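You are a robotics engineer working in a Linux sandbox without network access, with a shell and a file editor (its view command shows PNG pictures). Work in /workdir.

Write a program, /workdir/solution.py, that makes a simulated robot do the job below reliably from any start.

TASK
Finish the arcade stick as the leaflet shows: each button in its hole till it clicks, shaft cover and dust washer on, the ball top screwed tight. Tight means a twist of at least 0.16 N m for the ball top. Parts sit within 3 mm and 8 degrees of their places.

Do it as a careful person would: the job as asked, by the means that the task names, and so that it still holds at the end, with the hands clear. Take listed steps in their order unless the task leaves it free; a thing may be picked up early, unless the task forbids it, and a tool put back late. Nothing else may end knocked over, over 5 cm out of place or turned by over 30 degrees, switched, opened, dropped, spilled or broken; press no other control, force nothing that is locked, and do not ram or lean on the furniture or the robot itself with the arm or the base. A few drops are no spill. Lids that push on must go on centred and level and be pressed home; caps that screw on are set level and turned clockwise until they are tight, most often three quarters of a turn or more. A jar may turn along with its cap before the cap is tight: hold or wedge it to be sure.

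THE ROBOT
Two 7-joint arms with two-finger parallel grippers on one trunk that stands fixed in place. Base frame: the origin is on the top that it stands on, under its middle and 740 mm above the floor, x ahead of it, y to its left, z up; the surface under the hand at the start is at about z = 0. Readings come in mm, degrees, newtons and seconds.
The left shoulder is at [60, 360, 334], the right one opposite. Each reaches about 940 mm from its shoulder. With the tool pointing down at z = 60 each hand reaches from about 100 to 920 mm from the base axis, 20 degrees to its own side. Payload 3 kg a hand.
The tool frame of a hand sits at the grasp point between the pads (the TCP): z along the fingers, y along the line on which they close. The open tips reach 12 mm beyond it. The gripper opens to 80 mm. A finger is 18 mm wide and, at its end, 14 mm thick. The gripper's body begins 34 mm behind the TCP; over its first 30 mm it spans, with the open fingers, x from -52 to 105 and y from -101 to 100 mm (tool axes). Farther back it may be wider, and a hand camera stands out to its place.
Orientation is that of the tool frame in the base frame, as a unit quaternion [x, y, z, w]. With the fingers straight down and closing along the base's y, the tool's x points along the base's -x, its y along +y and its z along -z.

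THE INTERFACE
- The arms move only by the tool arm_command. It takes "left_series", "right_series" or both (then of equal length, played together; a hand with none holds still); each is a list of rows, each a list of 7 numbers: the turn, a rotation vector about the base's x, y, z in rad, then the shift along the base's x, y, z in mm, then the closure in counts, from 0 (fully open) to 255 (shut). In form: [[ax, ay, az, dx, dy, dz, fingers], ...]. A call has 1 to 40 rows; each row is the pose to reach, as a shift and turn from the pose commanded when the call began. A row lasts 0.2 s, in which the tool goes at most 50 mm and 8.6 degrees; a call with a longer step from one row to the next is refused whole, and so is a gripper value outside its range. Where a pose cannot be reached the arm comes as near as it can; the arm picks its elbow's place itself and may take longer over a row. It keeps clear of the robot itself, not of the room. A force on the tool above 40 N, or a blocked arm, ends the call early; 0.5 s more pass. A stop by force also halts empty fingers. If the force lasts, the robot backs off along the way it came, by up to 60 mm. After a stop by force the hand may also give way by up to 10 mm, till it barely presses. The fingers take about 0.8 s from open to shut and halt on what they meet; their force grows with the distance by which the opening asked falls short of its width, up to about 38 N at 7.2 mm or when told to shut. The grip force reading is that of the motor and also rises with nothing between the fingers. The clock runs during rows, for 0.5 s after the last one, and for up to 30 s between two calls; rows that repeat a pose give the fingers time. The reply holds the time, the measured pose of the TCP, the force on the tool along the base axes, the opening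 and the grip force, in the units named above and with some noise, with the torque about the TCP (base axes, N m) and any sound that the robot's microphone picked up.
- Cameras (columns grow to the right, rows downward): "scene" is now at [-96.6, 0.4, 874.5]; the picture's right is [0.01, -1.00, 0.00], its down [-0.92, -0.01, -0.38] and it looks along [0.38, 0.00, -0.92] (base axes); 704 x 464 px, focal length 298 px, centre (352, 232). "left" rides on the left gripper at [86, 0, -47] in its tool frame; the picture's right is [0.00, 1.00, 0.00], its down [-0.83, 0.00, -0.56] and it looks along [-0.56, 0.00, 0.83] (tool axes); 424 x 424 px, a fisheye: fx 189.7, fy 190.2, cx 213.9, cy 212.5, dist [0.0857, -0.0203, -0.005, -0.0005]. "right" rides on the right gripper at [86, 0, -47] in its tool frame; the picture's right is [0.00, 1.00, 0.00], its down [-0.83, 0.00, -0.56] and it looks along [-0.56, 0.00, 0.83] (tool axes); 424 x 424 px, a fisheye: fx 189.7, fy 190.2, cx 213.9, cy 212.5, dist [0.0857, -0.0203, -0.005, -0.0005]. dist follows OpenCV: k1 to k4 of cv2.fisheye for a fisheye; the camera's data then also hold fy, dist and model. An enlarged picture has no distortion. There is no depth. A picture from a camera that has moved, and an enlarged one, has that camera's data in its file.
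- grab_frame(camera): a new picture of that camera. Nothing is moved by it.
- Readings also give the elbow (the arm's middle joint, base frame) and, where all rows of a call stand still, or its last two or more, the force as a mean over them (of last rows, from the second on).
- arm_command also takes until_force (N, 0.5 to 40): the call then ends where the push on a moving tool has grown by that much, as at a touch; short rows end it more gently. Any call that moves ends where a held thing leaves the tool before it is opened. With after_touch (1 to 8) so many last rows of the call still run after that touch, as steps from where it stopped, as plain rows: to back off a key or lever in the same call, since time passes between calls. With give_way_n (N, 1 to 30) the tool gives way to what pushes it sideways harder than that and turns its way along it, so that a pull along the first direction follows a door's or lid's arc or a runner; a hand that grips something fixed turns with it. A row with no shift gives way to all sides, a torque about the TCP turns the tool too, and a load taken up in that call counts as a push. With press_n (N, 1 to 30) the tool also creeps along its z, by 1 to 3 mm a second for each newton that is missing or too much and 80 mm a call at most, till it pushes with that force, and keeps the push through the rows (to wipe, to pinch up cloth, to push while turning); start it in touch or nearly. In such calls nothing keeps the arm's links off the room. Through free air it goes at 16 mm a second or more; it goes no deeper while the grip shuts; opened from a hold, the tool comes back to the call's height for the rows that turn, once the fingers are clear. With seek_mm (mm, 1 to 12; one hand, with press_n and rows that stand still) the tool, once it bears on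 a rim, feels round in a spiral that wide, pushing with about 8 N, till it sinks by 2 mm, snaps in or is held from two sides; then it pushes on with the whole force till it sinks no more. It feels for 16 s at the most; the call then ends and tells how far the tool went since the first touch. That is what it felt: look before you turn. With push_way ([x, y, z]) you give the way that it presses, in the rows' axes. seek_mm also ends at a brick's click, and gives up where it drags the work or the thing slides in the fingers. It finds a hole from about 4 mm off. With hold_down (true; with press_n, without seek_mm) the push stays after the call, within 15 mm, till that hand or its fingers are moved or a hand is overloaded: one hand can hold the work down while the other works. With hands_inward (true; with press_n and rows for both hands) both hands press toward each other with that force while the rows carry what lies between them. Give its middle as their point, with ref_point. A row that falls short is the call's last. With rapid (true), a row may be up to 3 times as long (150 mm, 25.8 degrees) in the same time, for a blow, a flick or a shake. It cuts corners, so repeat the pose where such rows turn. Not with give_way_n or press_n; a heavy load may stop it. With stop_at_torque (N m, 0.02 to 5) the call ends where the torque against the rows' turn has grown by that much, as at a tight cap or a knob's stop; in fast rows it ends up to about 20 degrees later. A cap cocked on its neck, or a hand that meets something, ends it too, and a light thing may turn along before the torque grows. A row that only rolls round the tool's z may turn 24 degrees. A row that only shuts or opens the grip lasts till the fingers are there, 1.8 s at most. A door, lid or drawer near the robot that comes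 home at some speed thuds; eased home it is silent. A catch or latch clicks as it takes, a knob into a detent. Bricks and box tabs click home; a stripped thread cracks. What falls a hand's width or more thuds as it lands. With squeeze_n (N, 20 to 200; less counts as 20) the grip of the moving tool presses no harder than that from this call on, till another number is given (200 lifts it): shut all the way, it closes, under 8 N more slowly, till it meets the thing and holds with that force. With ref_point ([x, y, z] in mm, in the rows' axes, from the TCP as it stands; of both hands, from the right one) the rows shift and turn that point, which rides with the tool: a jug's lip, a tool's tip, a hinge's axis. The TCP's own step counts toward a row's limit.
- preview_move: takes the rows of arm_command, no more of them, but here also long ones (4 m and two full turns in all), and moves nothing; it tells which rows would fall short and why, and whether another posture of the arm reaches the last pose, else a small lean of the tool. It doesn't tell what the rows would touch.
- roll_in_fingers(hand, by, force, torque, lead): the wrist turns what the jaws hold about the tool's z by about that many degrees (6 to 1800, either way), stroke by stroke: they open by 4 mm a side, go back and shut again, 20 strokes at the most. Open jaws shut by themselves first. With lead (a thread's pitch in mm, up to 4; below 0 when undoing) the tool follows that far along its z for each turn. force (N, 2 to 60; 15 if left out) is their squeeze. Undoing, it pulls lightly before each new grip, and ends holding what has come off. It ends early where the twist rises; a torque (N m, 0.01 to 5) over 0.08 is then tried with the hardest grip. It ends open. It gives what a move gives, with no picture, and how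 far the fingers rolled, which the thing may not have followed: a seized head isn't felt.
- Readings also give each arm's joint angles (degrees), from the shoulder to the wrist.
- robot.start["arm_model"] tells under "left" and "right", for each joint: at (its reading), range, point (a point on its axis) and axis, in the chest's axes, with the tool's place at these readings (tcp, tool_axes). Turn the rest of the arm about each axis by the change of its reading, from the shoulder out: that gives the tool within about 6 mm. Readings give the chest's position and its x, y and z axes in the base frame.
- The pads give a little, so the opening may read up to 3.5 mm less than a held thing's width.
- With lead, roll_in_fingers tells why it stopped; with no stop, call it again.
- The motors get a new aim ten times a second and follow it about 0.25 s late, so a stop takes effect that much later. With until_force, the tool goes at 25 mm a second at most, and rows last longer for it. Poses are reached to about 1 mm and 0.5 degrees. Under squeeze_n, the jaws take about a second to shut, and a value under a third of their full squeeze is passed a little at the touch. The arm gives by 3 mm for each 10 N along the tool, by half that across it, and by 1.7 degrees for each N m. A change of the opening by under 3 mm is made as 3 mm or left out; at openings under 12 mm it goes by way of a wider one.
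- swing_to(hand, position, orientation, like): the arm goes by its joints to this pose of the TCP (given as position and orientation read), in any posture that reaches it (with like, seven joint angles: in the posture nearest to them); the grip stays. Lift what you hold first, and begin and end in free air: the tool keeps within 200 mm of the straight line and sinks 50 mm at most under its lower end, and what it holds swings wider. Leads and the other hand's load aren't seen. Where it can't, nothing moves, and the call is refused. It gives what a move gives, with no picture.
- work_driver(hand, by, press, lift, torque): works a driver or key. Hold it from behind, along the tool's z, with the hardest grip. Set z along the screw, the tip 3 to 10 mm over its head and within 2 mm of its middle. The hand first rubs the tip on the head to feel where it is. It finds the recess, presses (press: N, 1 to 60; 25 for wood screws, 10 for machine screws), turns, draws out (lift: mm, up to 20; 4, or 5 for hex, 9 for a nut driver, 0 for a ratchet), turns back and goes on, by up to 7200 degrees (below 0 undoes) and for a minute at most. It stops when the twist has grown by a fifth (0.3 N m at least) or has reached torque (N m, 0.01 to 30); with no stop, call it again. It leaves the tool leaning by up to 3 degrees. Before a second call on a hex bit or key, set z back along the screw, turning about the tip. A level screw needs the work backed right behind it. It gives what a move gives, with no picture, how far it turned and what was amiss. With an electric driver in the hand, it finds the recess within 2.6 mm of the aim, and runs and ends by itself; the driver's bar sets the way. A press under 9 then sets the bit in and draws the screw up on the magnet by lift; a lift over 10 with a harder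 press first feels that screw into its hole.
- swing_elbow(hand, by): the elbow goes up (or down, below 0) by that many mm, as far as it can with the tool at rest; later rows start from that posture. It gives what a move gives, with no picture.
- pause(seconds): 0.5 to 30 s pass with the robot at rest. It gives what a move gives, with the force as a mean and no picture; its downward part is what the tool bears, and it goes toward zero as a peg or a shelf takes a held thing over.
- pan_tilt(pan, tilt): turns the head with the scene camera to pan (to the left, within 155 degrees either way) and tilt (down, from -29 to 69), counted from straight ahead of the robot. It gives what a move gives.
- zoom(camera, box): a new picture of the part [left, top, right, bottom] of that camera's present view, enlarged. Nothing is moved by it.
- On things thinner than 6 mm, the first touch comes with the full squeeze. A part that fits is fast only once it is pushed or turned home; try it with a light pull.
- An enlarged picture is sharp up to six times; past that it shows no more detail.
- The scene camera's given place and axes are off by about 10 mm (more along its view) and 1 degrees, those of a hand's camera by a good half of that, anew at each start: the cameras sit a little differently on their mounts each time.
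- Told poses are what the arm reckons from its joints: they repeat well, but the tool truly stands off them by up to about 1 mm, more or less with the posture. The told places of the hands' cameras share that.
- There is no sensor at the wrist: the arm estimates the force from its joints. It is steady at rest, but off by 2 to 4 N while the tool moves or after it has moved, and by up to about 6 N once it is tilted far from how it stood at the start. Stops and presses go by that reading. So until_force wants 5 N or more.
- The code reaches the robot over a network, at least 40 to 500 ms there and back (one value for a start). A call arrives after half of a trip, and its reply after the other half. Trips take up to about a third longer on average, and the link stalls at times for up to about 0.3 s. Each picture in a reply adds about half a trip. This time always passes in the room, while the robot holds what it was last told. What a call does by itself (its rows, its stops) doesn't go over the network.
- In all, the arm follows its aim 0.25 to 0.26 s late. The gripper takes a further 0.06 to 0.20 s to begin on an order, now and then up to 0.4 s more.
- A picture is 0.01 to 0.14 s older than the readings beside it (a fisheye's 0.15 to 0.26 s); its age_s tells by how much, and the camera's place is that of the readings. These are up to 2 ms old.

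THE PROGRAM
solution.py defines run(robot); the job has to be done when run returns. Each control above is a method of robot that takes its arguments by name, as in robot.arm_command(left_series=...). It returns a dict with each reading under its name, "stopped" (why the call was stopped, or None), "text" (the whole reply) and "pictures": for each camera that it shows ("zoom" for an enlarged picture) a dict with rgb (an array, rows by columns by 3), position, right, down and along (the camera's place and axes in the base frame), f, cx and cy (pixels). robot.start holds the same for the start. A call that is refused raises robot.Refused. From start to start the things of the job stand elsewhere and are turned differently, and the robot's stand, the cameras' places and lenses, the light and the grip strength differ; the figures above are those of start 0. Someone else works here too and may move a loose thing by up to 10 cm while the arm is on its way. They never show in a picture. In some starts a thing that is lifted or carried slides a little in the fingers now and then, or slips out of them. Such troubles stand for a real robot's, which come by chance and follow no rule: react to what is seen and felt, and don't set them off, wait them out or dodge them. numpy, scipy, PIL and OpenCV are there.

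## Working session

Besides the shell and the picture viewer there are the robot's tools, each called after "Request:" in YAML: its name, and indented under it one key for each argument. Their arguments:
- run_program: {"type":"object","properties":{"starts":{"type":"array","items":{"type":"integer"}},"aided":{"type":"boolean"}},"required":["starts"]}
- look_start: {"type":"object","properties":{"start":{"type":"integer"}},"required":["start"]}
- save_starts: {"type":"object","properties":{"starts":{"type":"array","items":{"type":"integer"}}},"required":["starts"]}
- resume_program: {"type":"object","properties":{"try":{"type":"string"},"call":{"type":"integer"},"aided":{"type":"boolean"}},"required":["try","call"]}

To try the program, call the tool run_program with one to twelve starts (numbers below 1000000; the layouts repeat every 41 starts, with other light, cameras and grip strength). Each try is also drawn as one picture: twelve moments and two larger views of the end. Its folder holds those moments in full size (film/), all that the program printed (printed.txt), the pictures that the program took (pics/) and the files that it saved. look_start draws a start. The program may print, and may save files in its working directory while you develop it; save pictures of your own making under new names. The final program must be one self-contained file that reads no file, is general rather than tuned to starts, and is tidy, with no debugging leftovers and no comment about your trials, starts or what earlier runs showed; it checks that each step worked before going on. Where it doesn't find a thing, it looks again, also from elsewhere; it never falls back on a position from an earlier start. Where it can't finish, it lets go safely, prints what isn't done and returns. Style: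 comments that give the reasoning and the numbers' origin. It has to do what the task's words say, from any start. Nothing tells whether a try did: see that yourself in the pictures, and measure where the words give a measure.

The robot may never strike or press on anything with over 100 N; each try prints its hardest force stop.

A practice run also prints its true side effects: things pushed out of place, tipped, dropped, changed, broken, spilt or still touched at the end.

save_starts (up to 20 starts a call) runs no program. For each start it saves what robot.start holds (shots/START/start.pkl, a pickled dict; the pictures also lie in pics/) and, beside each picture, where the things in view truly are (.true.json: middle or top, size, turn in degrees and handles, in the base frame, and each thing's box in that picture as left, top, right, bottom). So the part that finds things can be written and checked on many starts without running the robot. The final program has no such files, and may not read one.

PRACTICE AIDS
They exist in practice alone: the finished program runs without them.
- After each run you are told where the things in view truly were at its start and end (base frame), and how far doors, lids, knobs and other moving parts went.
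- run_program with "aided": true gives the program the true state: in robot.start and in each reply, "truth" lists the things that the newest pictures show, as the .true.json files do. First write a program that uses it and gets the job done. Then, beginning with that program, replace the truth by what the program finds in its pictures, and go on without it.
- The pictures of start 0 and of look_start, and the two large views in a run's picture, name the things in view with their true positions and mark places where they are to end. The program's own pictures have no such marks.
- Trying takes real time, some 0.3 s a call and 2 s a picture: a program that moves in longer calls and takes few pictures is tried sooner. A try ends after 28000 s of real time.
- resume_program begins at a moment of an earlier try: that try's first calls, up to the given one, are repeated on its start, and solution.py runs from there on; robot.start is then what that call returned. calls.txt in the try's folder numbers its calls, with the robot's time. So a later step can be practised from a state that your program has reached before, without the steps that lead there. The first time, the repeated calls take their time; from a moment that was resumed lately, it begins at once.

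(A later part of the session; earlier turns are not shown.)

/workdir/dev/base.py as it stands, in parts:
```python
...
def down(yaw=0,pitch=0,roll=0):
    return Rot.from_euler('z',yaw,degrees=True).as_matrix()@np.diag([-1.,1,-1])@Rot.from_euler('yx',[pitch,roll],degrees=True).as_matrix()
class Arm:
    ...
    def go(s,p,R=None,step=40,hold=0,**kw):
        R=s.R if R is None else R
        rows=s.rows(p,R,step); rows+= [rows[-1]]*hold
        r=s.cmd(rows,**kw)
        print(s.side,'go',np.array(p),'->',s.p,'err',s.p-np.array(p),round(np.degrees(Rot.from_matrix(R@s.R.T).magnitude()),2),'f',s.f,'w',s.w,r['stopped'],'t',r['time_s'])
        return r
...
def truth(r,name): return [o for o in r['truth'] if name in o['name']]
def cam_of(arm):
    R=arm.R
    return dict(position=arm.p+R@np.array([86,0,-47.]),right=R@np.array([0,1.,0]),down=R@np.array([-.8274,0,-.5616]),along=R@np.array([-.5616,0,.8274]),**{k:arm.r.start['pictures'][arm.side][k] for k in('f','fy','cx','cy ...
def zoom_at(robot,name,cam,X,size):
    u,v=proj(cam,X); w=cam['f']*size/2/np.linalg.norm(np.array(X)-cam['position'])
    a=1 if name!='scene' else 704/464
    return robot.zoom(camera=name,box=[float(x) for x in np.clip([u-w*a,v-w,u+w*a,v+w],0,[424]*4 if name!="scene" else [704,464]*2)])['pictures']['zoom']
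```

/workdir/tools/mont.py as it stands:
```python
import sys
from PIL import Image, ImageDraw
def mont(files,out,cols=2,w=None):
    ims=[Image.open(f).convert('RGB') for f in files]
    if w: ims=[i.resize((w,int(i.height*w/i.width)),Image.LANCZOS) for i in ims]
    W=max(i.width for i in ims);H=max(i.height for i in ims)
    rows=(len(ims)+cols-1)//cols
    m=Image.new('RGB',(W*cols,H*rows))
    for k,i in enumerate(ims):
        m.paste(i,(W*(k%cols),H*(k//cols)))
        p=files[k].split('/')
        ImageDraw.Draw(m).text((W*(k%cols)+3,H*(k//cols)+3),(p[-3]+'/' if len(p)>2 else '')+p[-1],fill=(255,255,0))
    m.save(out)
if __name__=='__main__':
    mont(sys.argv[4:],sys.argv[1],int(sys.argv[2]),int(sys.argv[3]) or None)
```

Request:
run_program:
  starts: [0]
  aided: true

```text
start 0: the program ran to its end; ended at 25 s after 22 calls; force stops 0; side effects: none; picture: runs/006_start0/film.png
truly, at the start (base frame, mm): arcade stick case middle [320.0, -15.0, 45.0], turned -90.0 degrees; shaft cover middle [296.0, 224.0, 14.0], turned -127.0 degrees; dust washer middle [387.0, 227.0, 23.0], turned -93.0 degrees; large blue button middle [421.0, -183.0, 14.0], turned 77.0 degrees; large yellow button middle [450.0, -5.0, 14.0], turned -53.0 degrees; large red button middle [310.0, -309.0, 14.0], turned 80.0 degrees; large green button middle [100.0, -134.0, 14.0], turned -18.0 degrees; large red button middle [170.0, 7.0, 14.0], turned 39.0 degrees; large blue button middle [254.0, -249.0, 14.0], turned 54.0 degrees; small orange button middle [84.0, 91.0, 14.0], turned 175.0 degrees; ball top middle [170.0, 98.0, 16.0], turned 23.0 degrees; arcade stick leaflet middle [597.0, -45.0, 133.0], turned -87.0 degrees; hard drive middle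 [408.0, 317.0, 54.0], turned -90.0 degrees; hard drive middle [408.0, 355.0, 54.0], turned -90.0 degrees; hard drive middle [408.0, 393.0, 54.0], turned -90.0 degrees; hard drive middle [408.0, 431.0, 54.0], turned -90.0 degrees
truly, at the end (base frame, mm): arcade stick case middle [320.0, -15.0, 45.0], turned -90.0 degrees; shaft cover middle [296.0, 224.0, 14.0], turned -127.0 degrees; dust washer middle [387.0, 227.0, 23.0], turned -93.0 degrees; large blue button middle [421.0, -183.0, 14.0], turned 77.0 degrees; large yellow button middle [450.0, -5.0, 14.0], turned -53.0 degrees; large red button middle [310.0, -309.0, 14.0], turned 80.0 degrees; large green button middle [100.0, -134.0, 14.0], turned -18.0 degrees; large red button middle [170.0, 7.0, 14.0], turned 39.0 degrees; large blue button middle [254.0, -249.0, 14.0], turned 54.0 degrees; small orange button middle [84.0, 91.0, 14.0], turned 175.0 degrees; ball top middle [170.0, 98.0, 16.0], turned 23.0 degrees; peg board middle [408.0, 204.0, 13.0], turned -93.0 degrees; hard drive middle [408.0, 317.0, 54.0], turned -90.0 degrees; antenna middle [334.0, 311.0, 47.0], turned -90.0 degrees; antenna middle [334.0, 349.0, 47.0], turned -90.0 degrees; arcade stick leaflet middle [597.0, -45.0, 133.0], turned -87.0 degrees
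right go [ 420 -300  340] -> [ 419.2 -300.2  339.5] err [-0.8 -0.2 -0.5] 0.16 f [-3.1  0.8 -1.3] w 80.1 None t 1.2
left go [330 100 350] -> [329.5 100.  349.5] err [-0.5  0.  -0.5] 0.16 f [ 0.5 -0.6  2.1] w 80.1 None t 3.7
right go [ 330 -140  370] -> [ 330.4 -139.5  370. ] err [0.4 0.5 0. ] 0.35 f [-1.5  1.3  0.5] w 80.1 None t 6.9
{'position': array([ 330.23, -230.93,  334.71]), 'right': array([-1.,  0., -0.]), 'down': array([-0.  ,  0.11,  0.99]), 'along': array([ 0.  ,  0.99, -0.11]), 'f': 189.7, 'fy': 190.2, 'cx': 213.9, 'cy': 212.5, 'dist': array([ 0.09, -0.02, -0.01, -0.  ]), 'model': 'fisheye'}
left go [330 100 350] -> [330.  100.2 350.7] err [0.  0.2 0.7] 0.0 f [ 1.4 -0.3  1.8] w 80.1 None t 7.7
left go [330 100 350] -> [329.8 100.  349.7] err [-0.2  0.  -0.3] 0.0 f [1.8 0.1 2.3] w 80.1 None t 8.4
[329.8 100.  349.7] [[-1.  0.  0.]
 [ 0.  1.  0.]
 [ 0.  0. -1.]] [ 20.3 -34.   21.2 146.7  12.8  66.1  32.9]
left go [330 100 350] -> [330.3  99.6 350.5] err [ 0.3 -0.4  0.5] 0.18 f [1.6 0.9 1.2] w 80.1 None t 10.5
left go [330 100 350] -> [330.  100.2 349.8] err [ 0.   0.2 -0.2] 0.23 f [0.9 0.6 1.8] w 80.1 None t 12.4
[330.  100.2 349.8] [[-0.  1. -0.]
 [ 1.  0. -0.]
 [ 0. -0. -1.]] [ 38.3 -31.8   5.  146.9   3.   64.8 -48.5]
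left go [330 100 350] -> [330.1 100.3 350. ] err [0.1 0.3 0. ] 0.29 f [ 1.4  0.5 -0.4] w 80.1 None t 16.6
left go [330 100 350] -> [330.1 100.3 349.7] err [ 0.1  0.3 -0.3] 0.23 f [1.3 0.1 2.3] w 80.1 None t 18.4
[330.1 100.3 349.7] [[-0. -1.  0.]
 [-1.  0.  0.]
 [-0.  0. -1.]] [ -0.2 -40.9  38.5 145.6  25.5  70.5 111.5]
left grip 0 -> 0.0 29.4 [1.6 0.5 2.4]
left go [330 100 350] -> [330.   99.9 350. ] err [ 0.  -0.1  0. ] 0.16 f [0.9 1.2 2.1] w 0.0 None t 23.1
left grip 33 -> 33.0 0.1 [0.9 0.3 1.7]
```

```bash
cd /workdir; d=$(ls -d runs/* | tail -1); python3 tools/mont.py pics/a.png 4 0 $d/pics/*zoom.png
```

```text
(no output)
```

View /workdir/pics/a.png

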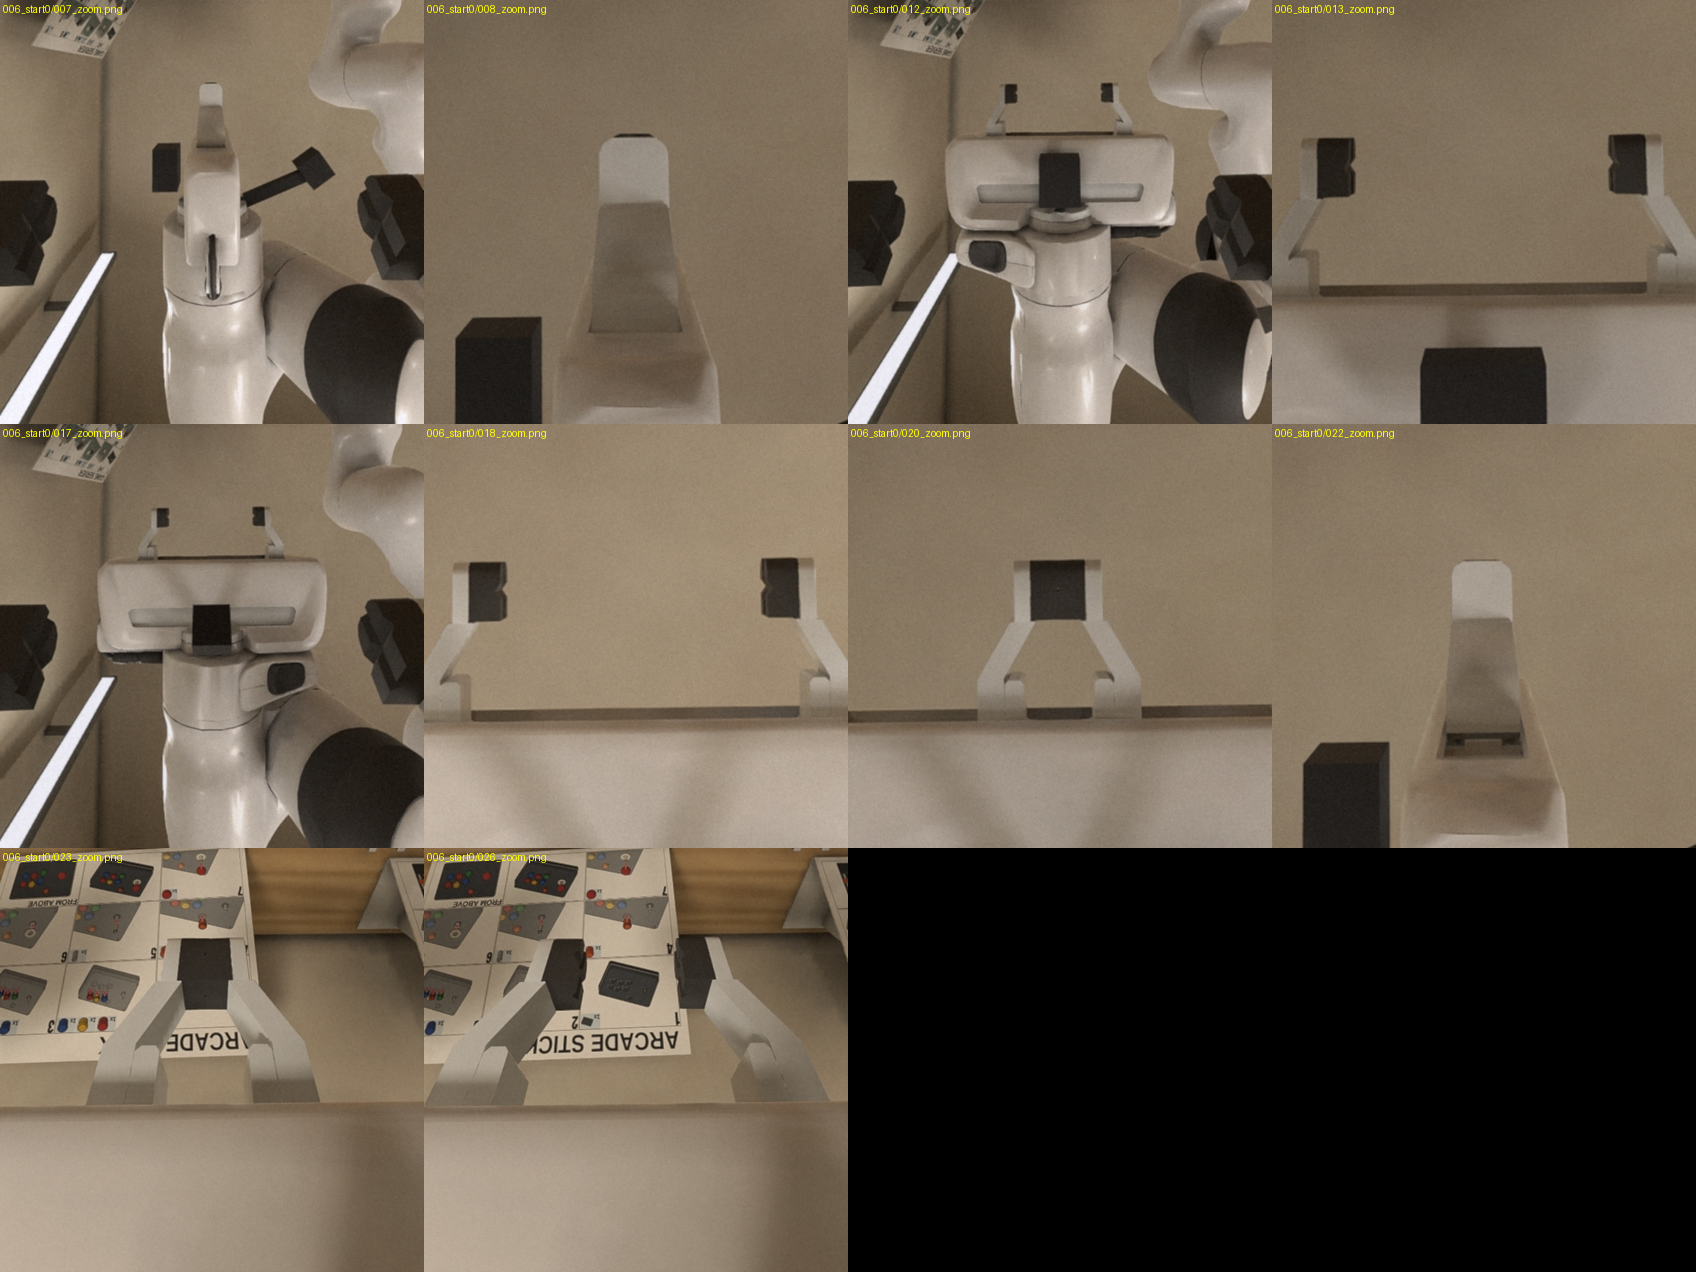

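```bash
cd /workdir; cat > dev/picio.py <<'EOF'
import json,numpy as np,cv2
from PIL import Image
def load(path):
    p=json.load(open(path[:-4]+'.json'))
    for k in('position','right','down','along'):p[k]=np.array(p[k],float)
    p['rgb']=np.array(Image.open(path).convert('RGB'));return p
def project(p,X):
    d=np.asarray(X,float)-p['position']
    x,y,z=d@p['right'],d@p['down'],d@p['along']
    if p.get('model')=='fisheye':
        r=np.hypot(x,y)+1e-9;t=np.arctan2(r,z);k=p['dist']
        td=t*(1+k[0]*t**2+k[1]*t**4+k[2]*t**6+k[3]*t**8)
        return np.stack([p['cx']+p['f']*td*x/r,p['cy']+p['fy']*td*y/r],-1)
    return np.stack([p['cx']+p['f']*x/z, p['cy']+p['f']*y/z],-1)
def ortho(p,o,ex,ey,xr,yr,s,grid=None):
    xs=np.arange(xr[0],xr[1],1/s);ys=np.arange(yr[1],yr[0],-1/s)
    X=np.array(o,float)+xs[None,:,None]*np.array(ex,float)+ys[:,None,None]*np.array(ey,float)
    uv=project(p,X).astype(np.float32)
    im=cv2.remap(p['rgb'],uv[...,0]-.5,uv[...,1]-.5,cv2.INTER_CUBIC)
    if grid:
        ov=im.copy()
        for x in np.arange(np.ceil(xr[0]/grid)*grid,xr[1],grid):
            u=int(round((x-xr[0])*s));cv2.line(ov,(u,0),(u,im.shape[0]),(0,255,0),1);cv2.putText(im,str(int(x)),(u,10),0,.35,(255,255,0))
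        for y in np.arange(np.ceil(yr[0]/grid)*grid,yr[1],grid):
            v=int(round((yr[1]-y)*s));cv2.line(ov,(0,v),(im.shape[1],v),(0,255,0),1);cv2.putText(im,str(int(y)),(0,v),0,.35,(255,255,0))
        im=(im*.75+ov*.25).astype(np.uint8)
    return im
EOF
python3 - <<'EOF'
import sys;sys.path.insert(0,'dev')
from picio import *
d='runs/006_start0/pics/'
o=[330,100,350]
a=ortho(load(d+'007_zoom.png'),o,[-1,0,0],[0,0,1],(-100,130),(-30,240),3,20)
b=ortho(load(d+'012_zoom.png'),o,[-1,0,0],[0,0,1],(-130,130),(-30,240),3,20)
c=ortho(load(d+'018_zoom.png'),o,[-1,0,0],[0,0,1],(-70,70),(-20,50),6,10)
e=ortho(load(d+'022_zoom.png'),o,[-1,0,0],[0,0,1],(-65,40),(-20,50),6,10)
Image.fromarray(np.vstack([np.hstack([a,b]),np.hstack([c,e])])).save('pics/a.png')
EOF
```

```text
(no output)
```

View /workdir/pics/a.png

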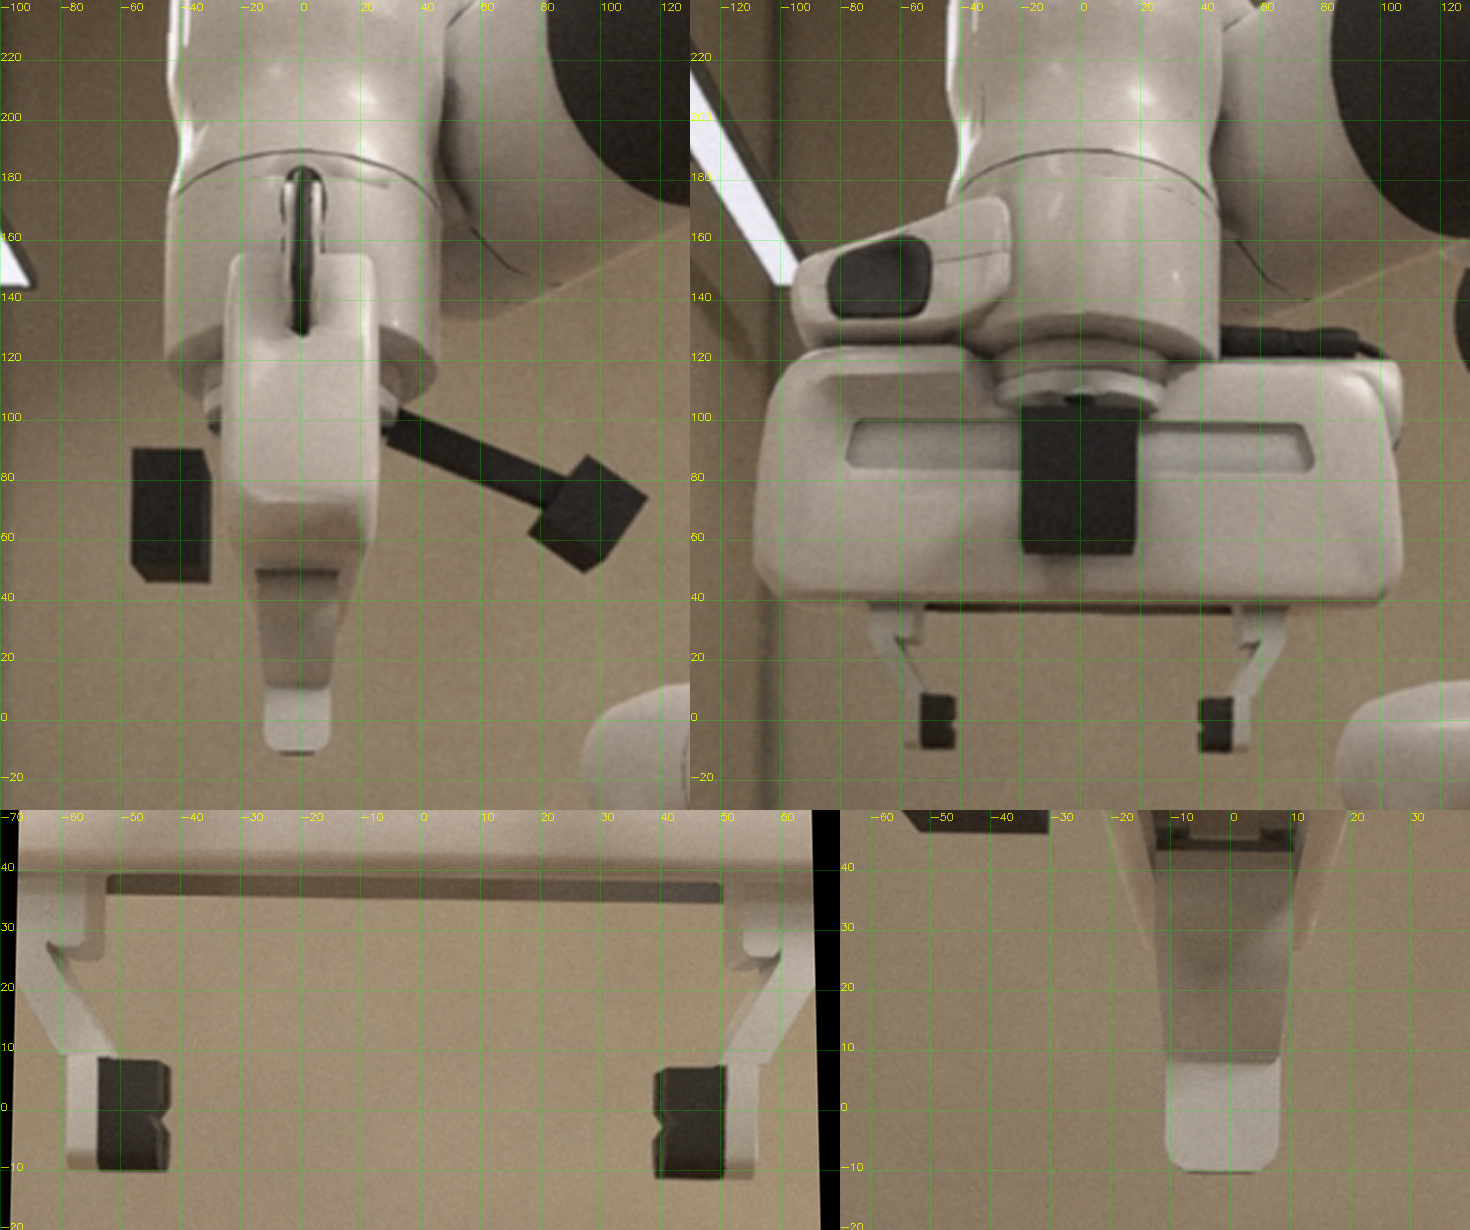

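```bash
cd /workdir; cat >> dev/base.py <<'EOF'
def look_pose(X,yaw,pitch,dist,off=0):
    """tool pose whose camera sees X at dist, off degrees above the optical axis"""
    R=down(yaw,pitch)
    a=np.radians(34.17-off); d=R@np.array([-np.sin(a),0,np.cos(a)])
    return np.array(X,float)-d*dist-R@np.array([86,0,-47.]),R
LOG=[]
def shot(arm,X,size,tag=''):
    p=zoom_at(arm.r,arm.side,cam_of(arm),X,size)
    LOG.append(dict(tag=tag,side=arm.side,p=arm.p.copy(),R=arm.R.copy(),q=arm.q.copy(),w=arm.w,pic=p,X=np.array(X,float)))
    pickle.dump(LOG,open('log.pkl','wb'))
    return p
EOF
cat dev/base.py > solution.py; cat >> solution.py <<'EOF'
def run(robot):
    L=Arm(robot,'left');R=Arm(robot,'right')
    L.go([450,380,350],down(0))
    C=np.array([320,-15,52.])
    for A in (R,L):
        sg=1 if A is R else -1
        A.go([400,-100*sg,340],down(0))
        for yaw,pitch,dist,off in ((0,0,230,20),(0,20,230,0),(60*sg,0,230,20),(120*sg,0,230,20),(170*sg,0,230,20),(90*sg,15,300,10),(0,0,160,0),(-50*sg,0,230,20)):
            p,Rm=look_pose(C,yaw,pitch,dist,off)
            A.go(p,Rm,hold=2)
            shot(A,C,280,'case')
            shot(A,C+[0,-50,0],140,'holes')
        shot(A,A.p,120,'fingers')
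        A.go([400,-100*sg,340],down(0))
        A.go([450,-380*sg,350],down(0))
    # side views
    def side(A,X,yaw,pitch,dist,size,tag):
        p,Rm=look_pose(X,yaw,pitch,dist,-0)
        A.go([p[0],p[1],220],Rm);A.go(p,Rm,hold=2);shot(A,X,size,tag);A.go([p[0],p[1],220],Rm)
    R.go([300,-150,300],down(60))
    side(R,[320,63,72],90,-30,170,70,'shaft')
    side(R,[170,7,15],90,-30,200,50,'button')
    R.go([450,-380,350],down(0))
    L.go([330,200,300],down(0))
    side(L,[296,224,14],0,-25,200,50,'cover')
    side(L,[387,227,20],0,-25,240,70,'washer')
    side(L,[400,210,15],0,25,200,150,'board')
EOF
```

```text
(no output)
```

Request:
run_program:
  starts: [0]
  aided: true

```text
start 0: the program ran to its end; ended at 86 s after 80 calls; force stops 0; side effects: none; picture: runs/007_start0/film.png
truly, at the start (base frame, mm): arcade stick case middle [320.0, -15.0, 45.0], turned -90.0 degrees; shaft cover middle [296.0, 224.0, 14.0], turned -127.0 degrees; dust washer middle [387.0, 227.0, 23.0], turned -93.0 degrees; large blue button middle [421.0, -183.0, 14.0], turned 77.0 degrees; large yellow button middle [450.0, -5.0, 14.0], turned -53.0 degrees; large red button middle [310.0, -309.0, 14.0], turned 80.0 degrees; large green button middle [100.0, -134.0, 14.0], turned -18.0 degrees; large red button middle [170.0, 7.0, 14.0], turned 39.0 degrees; large blue button middle [254.0, -249.0, 14.0], turned 54.0 degrees; small orange button middle [84.0, 91.0, 14.0], turned 175.0 degrees; ball top middle [170.0, 98.0, 16.0], turned 23.0 degrees; arcade stick leaflet middle [597.0, -45.0, 133.0], turned -87.0 degrees; hard drive middle [408.0, 317.0, 54.0], turned -90.0 degrees; hard drive middle [408.0, 355.0, 54.0], turned -90.0 degrees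; hard drive middle [408.0, 393.0, 54.0], turned -90.0 degrees; hard drive middle [408.0, 431.0, 54.0], turned -90.0 degrees
truly, at the end (base frame, mm): arcade stick case middle [320.0, -15.0, 45.0], turned -90.0 degrees; shaft cover middle [296.0, 224.0, 14.0], turned -127.0 degrees; dust washer middle [387.0, 227.0, 23.0], turned -93.0 degrees; large blue button middle [421.0, -183.0, 14.0], turned 77.0 degrees; large yellow button middle [450.0, -5.0, 14.0], turned -53.0 degrees; large green button middle [100.0, -134.0, 14.0], turned -18.0 degrees; large red button middle [170.0, 7.0, 14.0], turned 39.0 degrees; small orange button middle [84.0, 91.0, 14.0], turned 175.0 degrees; ball top middle [170.0, 98.0, 16.0], turned 23.0 degrees; hard drive middle [408.0, 317.0, 54.0], turned -90.0 degrees; peg board middle [408.0, 204.0, 13.0], turned -93.0 degrees; hard drive middle [408.0, 355.0, 54.0], turned -90.0 degrees; antenna middle [334.0, 311.0, 47.0], turned -90.0 degrees; antenna middle [334.0, 349.0, 47.0], turned -90.0 degrees; hard drive middle [408.0, 393.0, 54.0], turned -90.0 degrees; thumb nut middle [334.0, 389.0, 26.0], turned -90.0 degrees
.75 228.  ] -> [338.8   7.2 227.9] err [-0.29 -0.55 -0.1 ] 0.19 f [1.7 0.7 1.7] w 80.1 None t 55.1
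left go [400 100 340] -> [399.9 100.9 340.5] err [-0.1  0.9  0.5] 0.38 f [-0.1 -1.   1.3] w 80.1 None t 57.5
left go [450 380 350] -> [449.8 378.6 349.7] err [-0.2 -1.4 -0.3] 0.23 f [ 0.3 -0.2  1.1] w 80.1 None t 60.5
right go [ 300 -150  300] -> [ 299.1 -149.2  300. ] err [-0.9  0.8  0. ] 0.36 f [-2.7 -0.1  1.3] w 80.1 None t 63.0
right go [320.     7.96 220.  ] -> [321.    7.4 219.5] err [ 1.   -0.56 -0.5 ] 0.3 f [-3.7  1.5 -0.9] w 80.1 None t 64.9
right go [320.     7.96 148.37] -> [320.4   8.6 148.7] err [0.4  0.64 0.33] 0.44 f [-2.3  2.4  1.4] w 80.1 None t 66.3
right go [320.     7.96 220.  ] -> [320.2   7.8 220.2] err [ 0.2  -0.16  0.2 ] 0.11 f [-2.2  0.  -0.7] w 80.1 None t 67.4
right go [170.   -75.04 220.  ] -> [205.6 -55.3 219.4] err [35.6  19.74 -0.6 ] 0.28 f [-4.3  0.2  1.9] w 80.1 None t 69.2
right go [170.   -75.04 104.44] -> [202.8 -56.2 206.5] err [ 32.8   18.84 102.06] 0.28 f [-3.9  3.6  0.8] w 80.1 None t 70.2
right go [170.   -75.04 220.  ] -> [201.8 -56.3 206.3] err [ 31.8   18.74 -13.7 ] 0.28 f [-3.3  2.1 -0.6] w 80.1 None t 71.2
right go [ 450 -380  350] -> [204.7 -57.9 207.8] err [-245.3  322.1 -142.2] 92.99 f [-1.6  1.8  0.8] w 80.1 None t 72.0
left go [330 200 300] -> [329.7 199.8 300.6] err [-0.3 -0.2  0.6] 0.23 f [ 0.7 -0.6  0.2] w 80.1 None t 73.8
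left go [222.07 224.   220.  ] -> [274.4 212.6 258. ] err [ 52.33 -11.4   38.  ] 12.03 f [ 0.1 -0.6  2.7] w 80.1 None t 76.9
left go [222.07 224.   110.25] -> [274.3 212.4 257.9] err [ 52.23 -11.6  147.65] 12.14 f [-0.3 -0.5  3.1] w 80.1 None t 77.6
left go [222.07 224.   220.  ] -> [274.3 212.4 257.9] err [ 52.23 -11.6   37.9 ] 12.14 f [-0.4 -0.5  3.1] w 80.1 None t 78.5
left go [278.72 227.   220.  ] -> [274.3 212.4 257.9] err [ -4.42 -14.6   37.9 ] 12.14 f [-0.3 -0.6  3.2] w 80.1 None t 79.3
left go [278.72 227.   136.75] -> [274.3 212.4 257.9] err [ -4.42 -14.6  121.15] 12.14 f [-0.4 -0.6  3.3] w 80.1 None t 80.1
left go [278.72 227.   220.  ] -> [274.3 212.4 257.9] err [ -4.42 -14.6   37.9 ] 12.14 f [-0.3 -0.6  3.1] w 80.1 None t 81.1
left go [426.21 210.   220.  ] -> [425.8 210.2 220.1] err [-0.41  0.2   0.1 ] 0.17 f [1.2 0.2 2.3] w 80.1 None t 83.4
left go [426.21 210.   133.5 ] -> [426.4 210.6 133.5] err [ 0.19  0.6  -0.  ] 0.26 f [2.6 1.  2.5] w 80.1 None t 85.0
left go [426.21 210.   220.  ] -> [426.  210.4 220.8] err [-0.21  0.4   0.8 ] 0.51 f [2.7 0.9 1.5] w 80.1 None t 86.3
```

```bash
cd /workdir; d=$(ls -d runs/* | tail -1); ls $d; python3 tools/mont.py pics/a.png 4 0 $(ls $d/pics/*zoom.png | head -6) $(ls $d/pics/*zoom.png | tail -6)
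```

```text
calls.txt
film
film.png
log.pkl
pics
printed.txt
solution.py
```

View /workdir/pics/a.png

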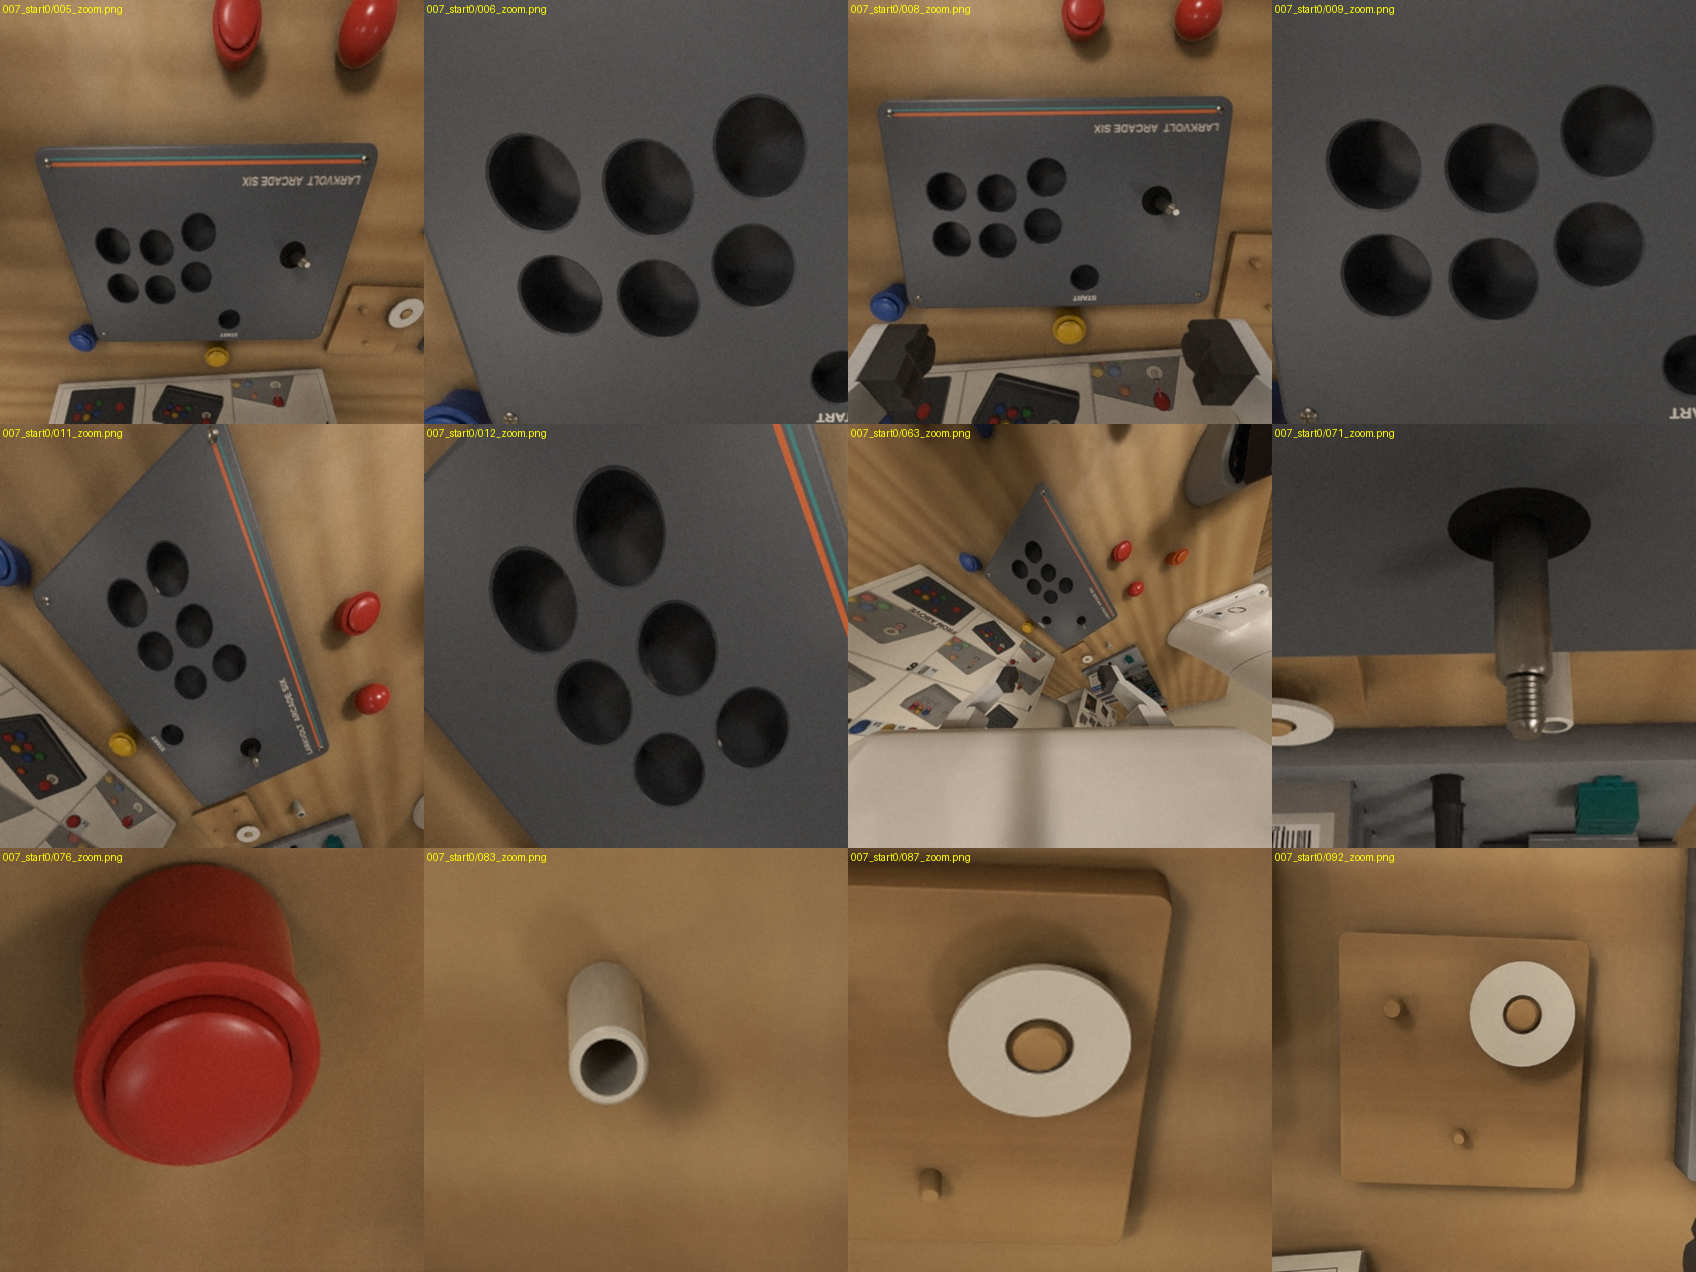

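```bash
cd /workdir; python3 - <<'EOF'
import sys,pickle,json;sys.path.insert(0,'dev')
from picio import *
for s in (4,5,7,11,16,18):
    for c in('left','right'):
        t=json.load(open(f'shots/{s}/pics/000_{c}.true.json'))['things']
        print(s,c,[(o['centre'],o['tilt']) for o in t if 'cover' in o['name']])
L=pickle.load(open('runs/007_start0/log.pkl','rb'))
e=L[2]
a=ortho(e['pic'],[320,-15,52.5],[0,-1,0],[1,0,0],(-140,140),(-100,100),5,10)
Image.fromarray(a).save('pics/a.png')
EOF
cat dev/base.py > solution.py; cat >> solution.py <<'EOF'
def run(robot):
    sc=robot.start['pictures']['scene']
    w=truth(robot.start,'washer')[0]['centre']
    zoom_at(robot,'scene',sc,np.array(w)+[0,-60,0],380)
EOF
```

```text
4 left []
4 right []
5 left []
5 right []
7 left []
7 right []
11 left []
11 right []
16 left []
16 right []
18 left []
18 right []
```

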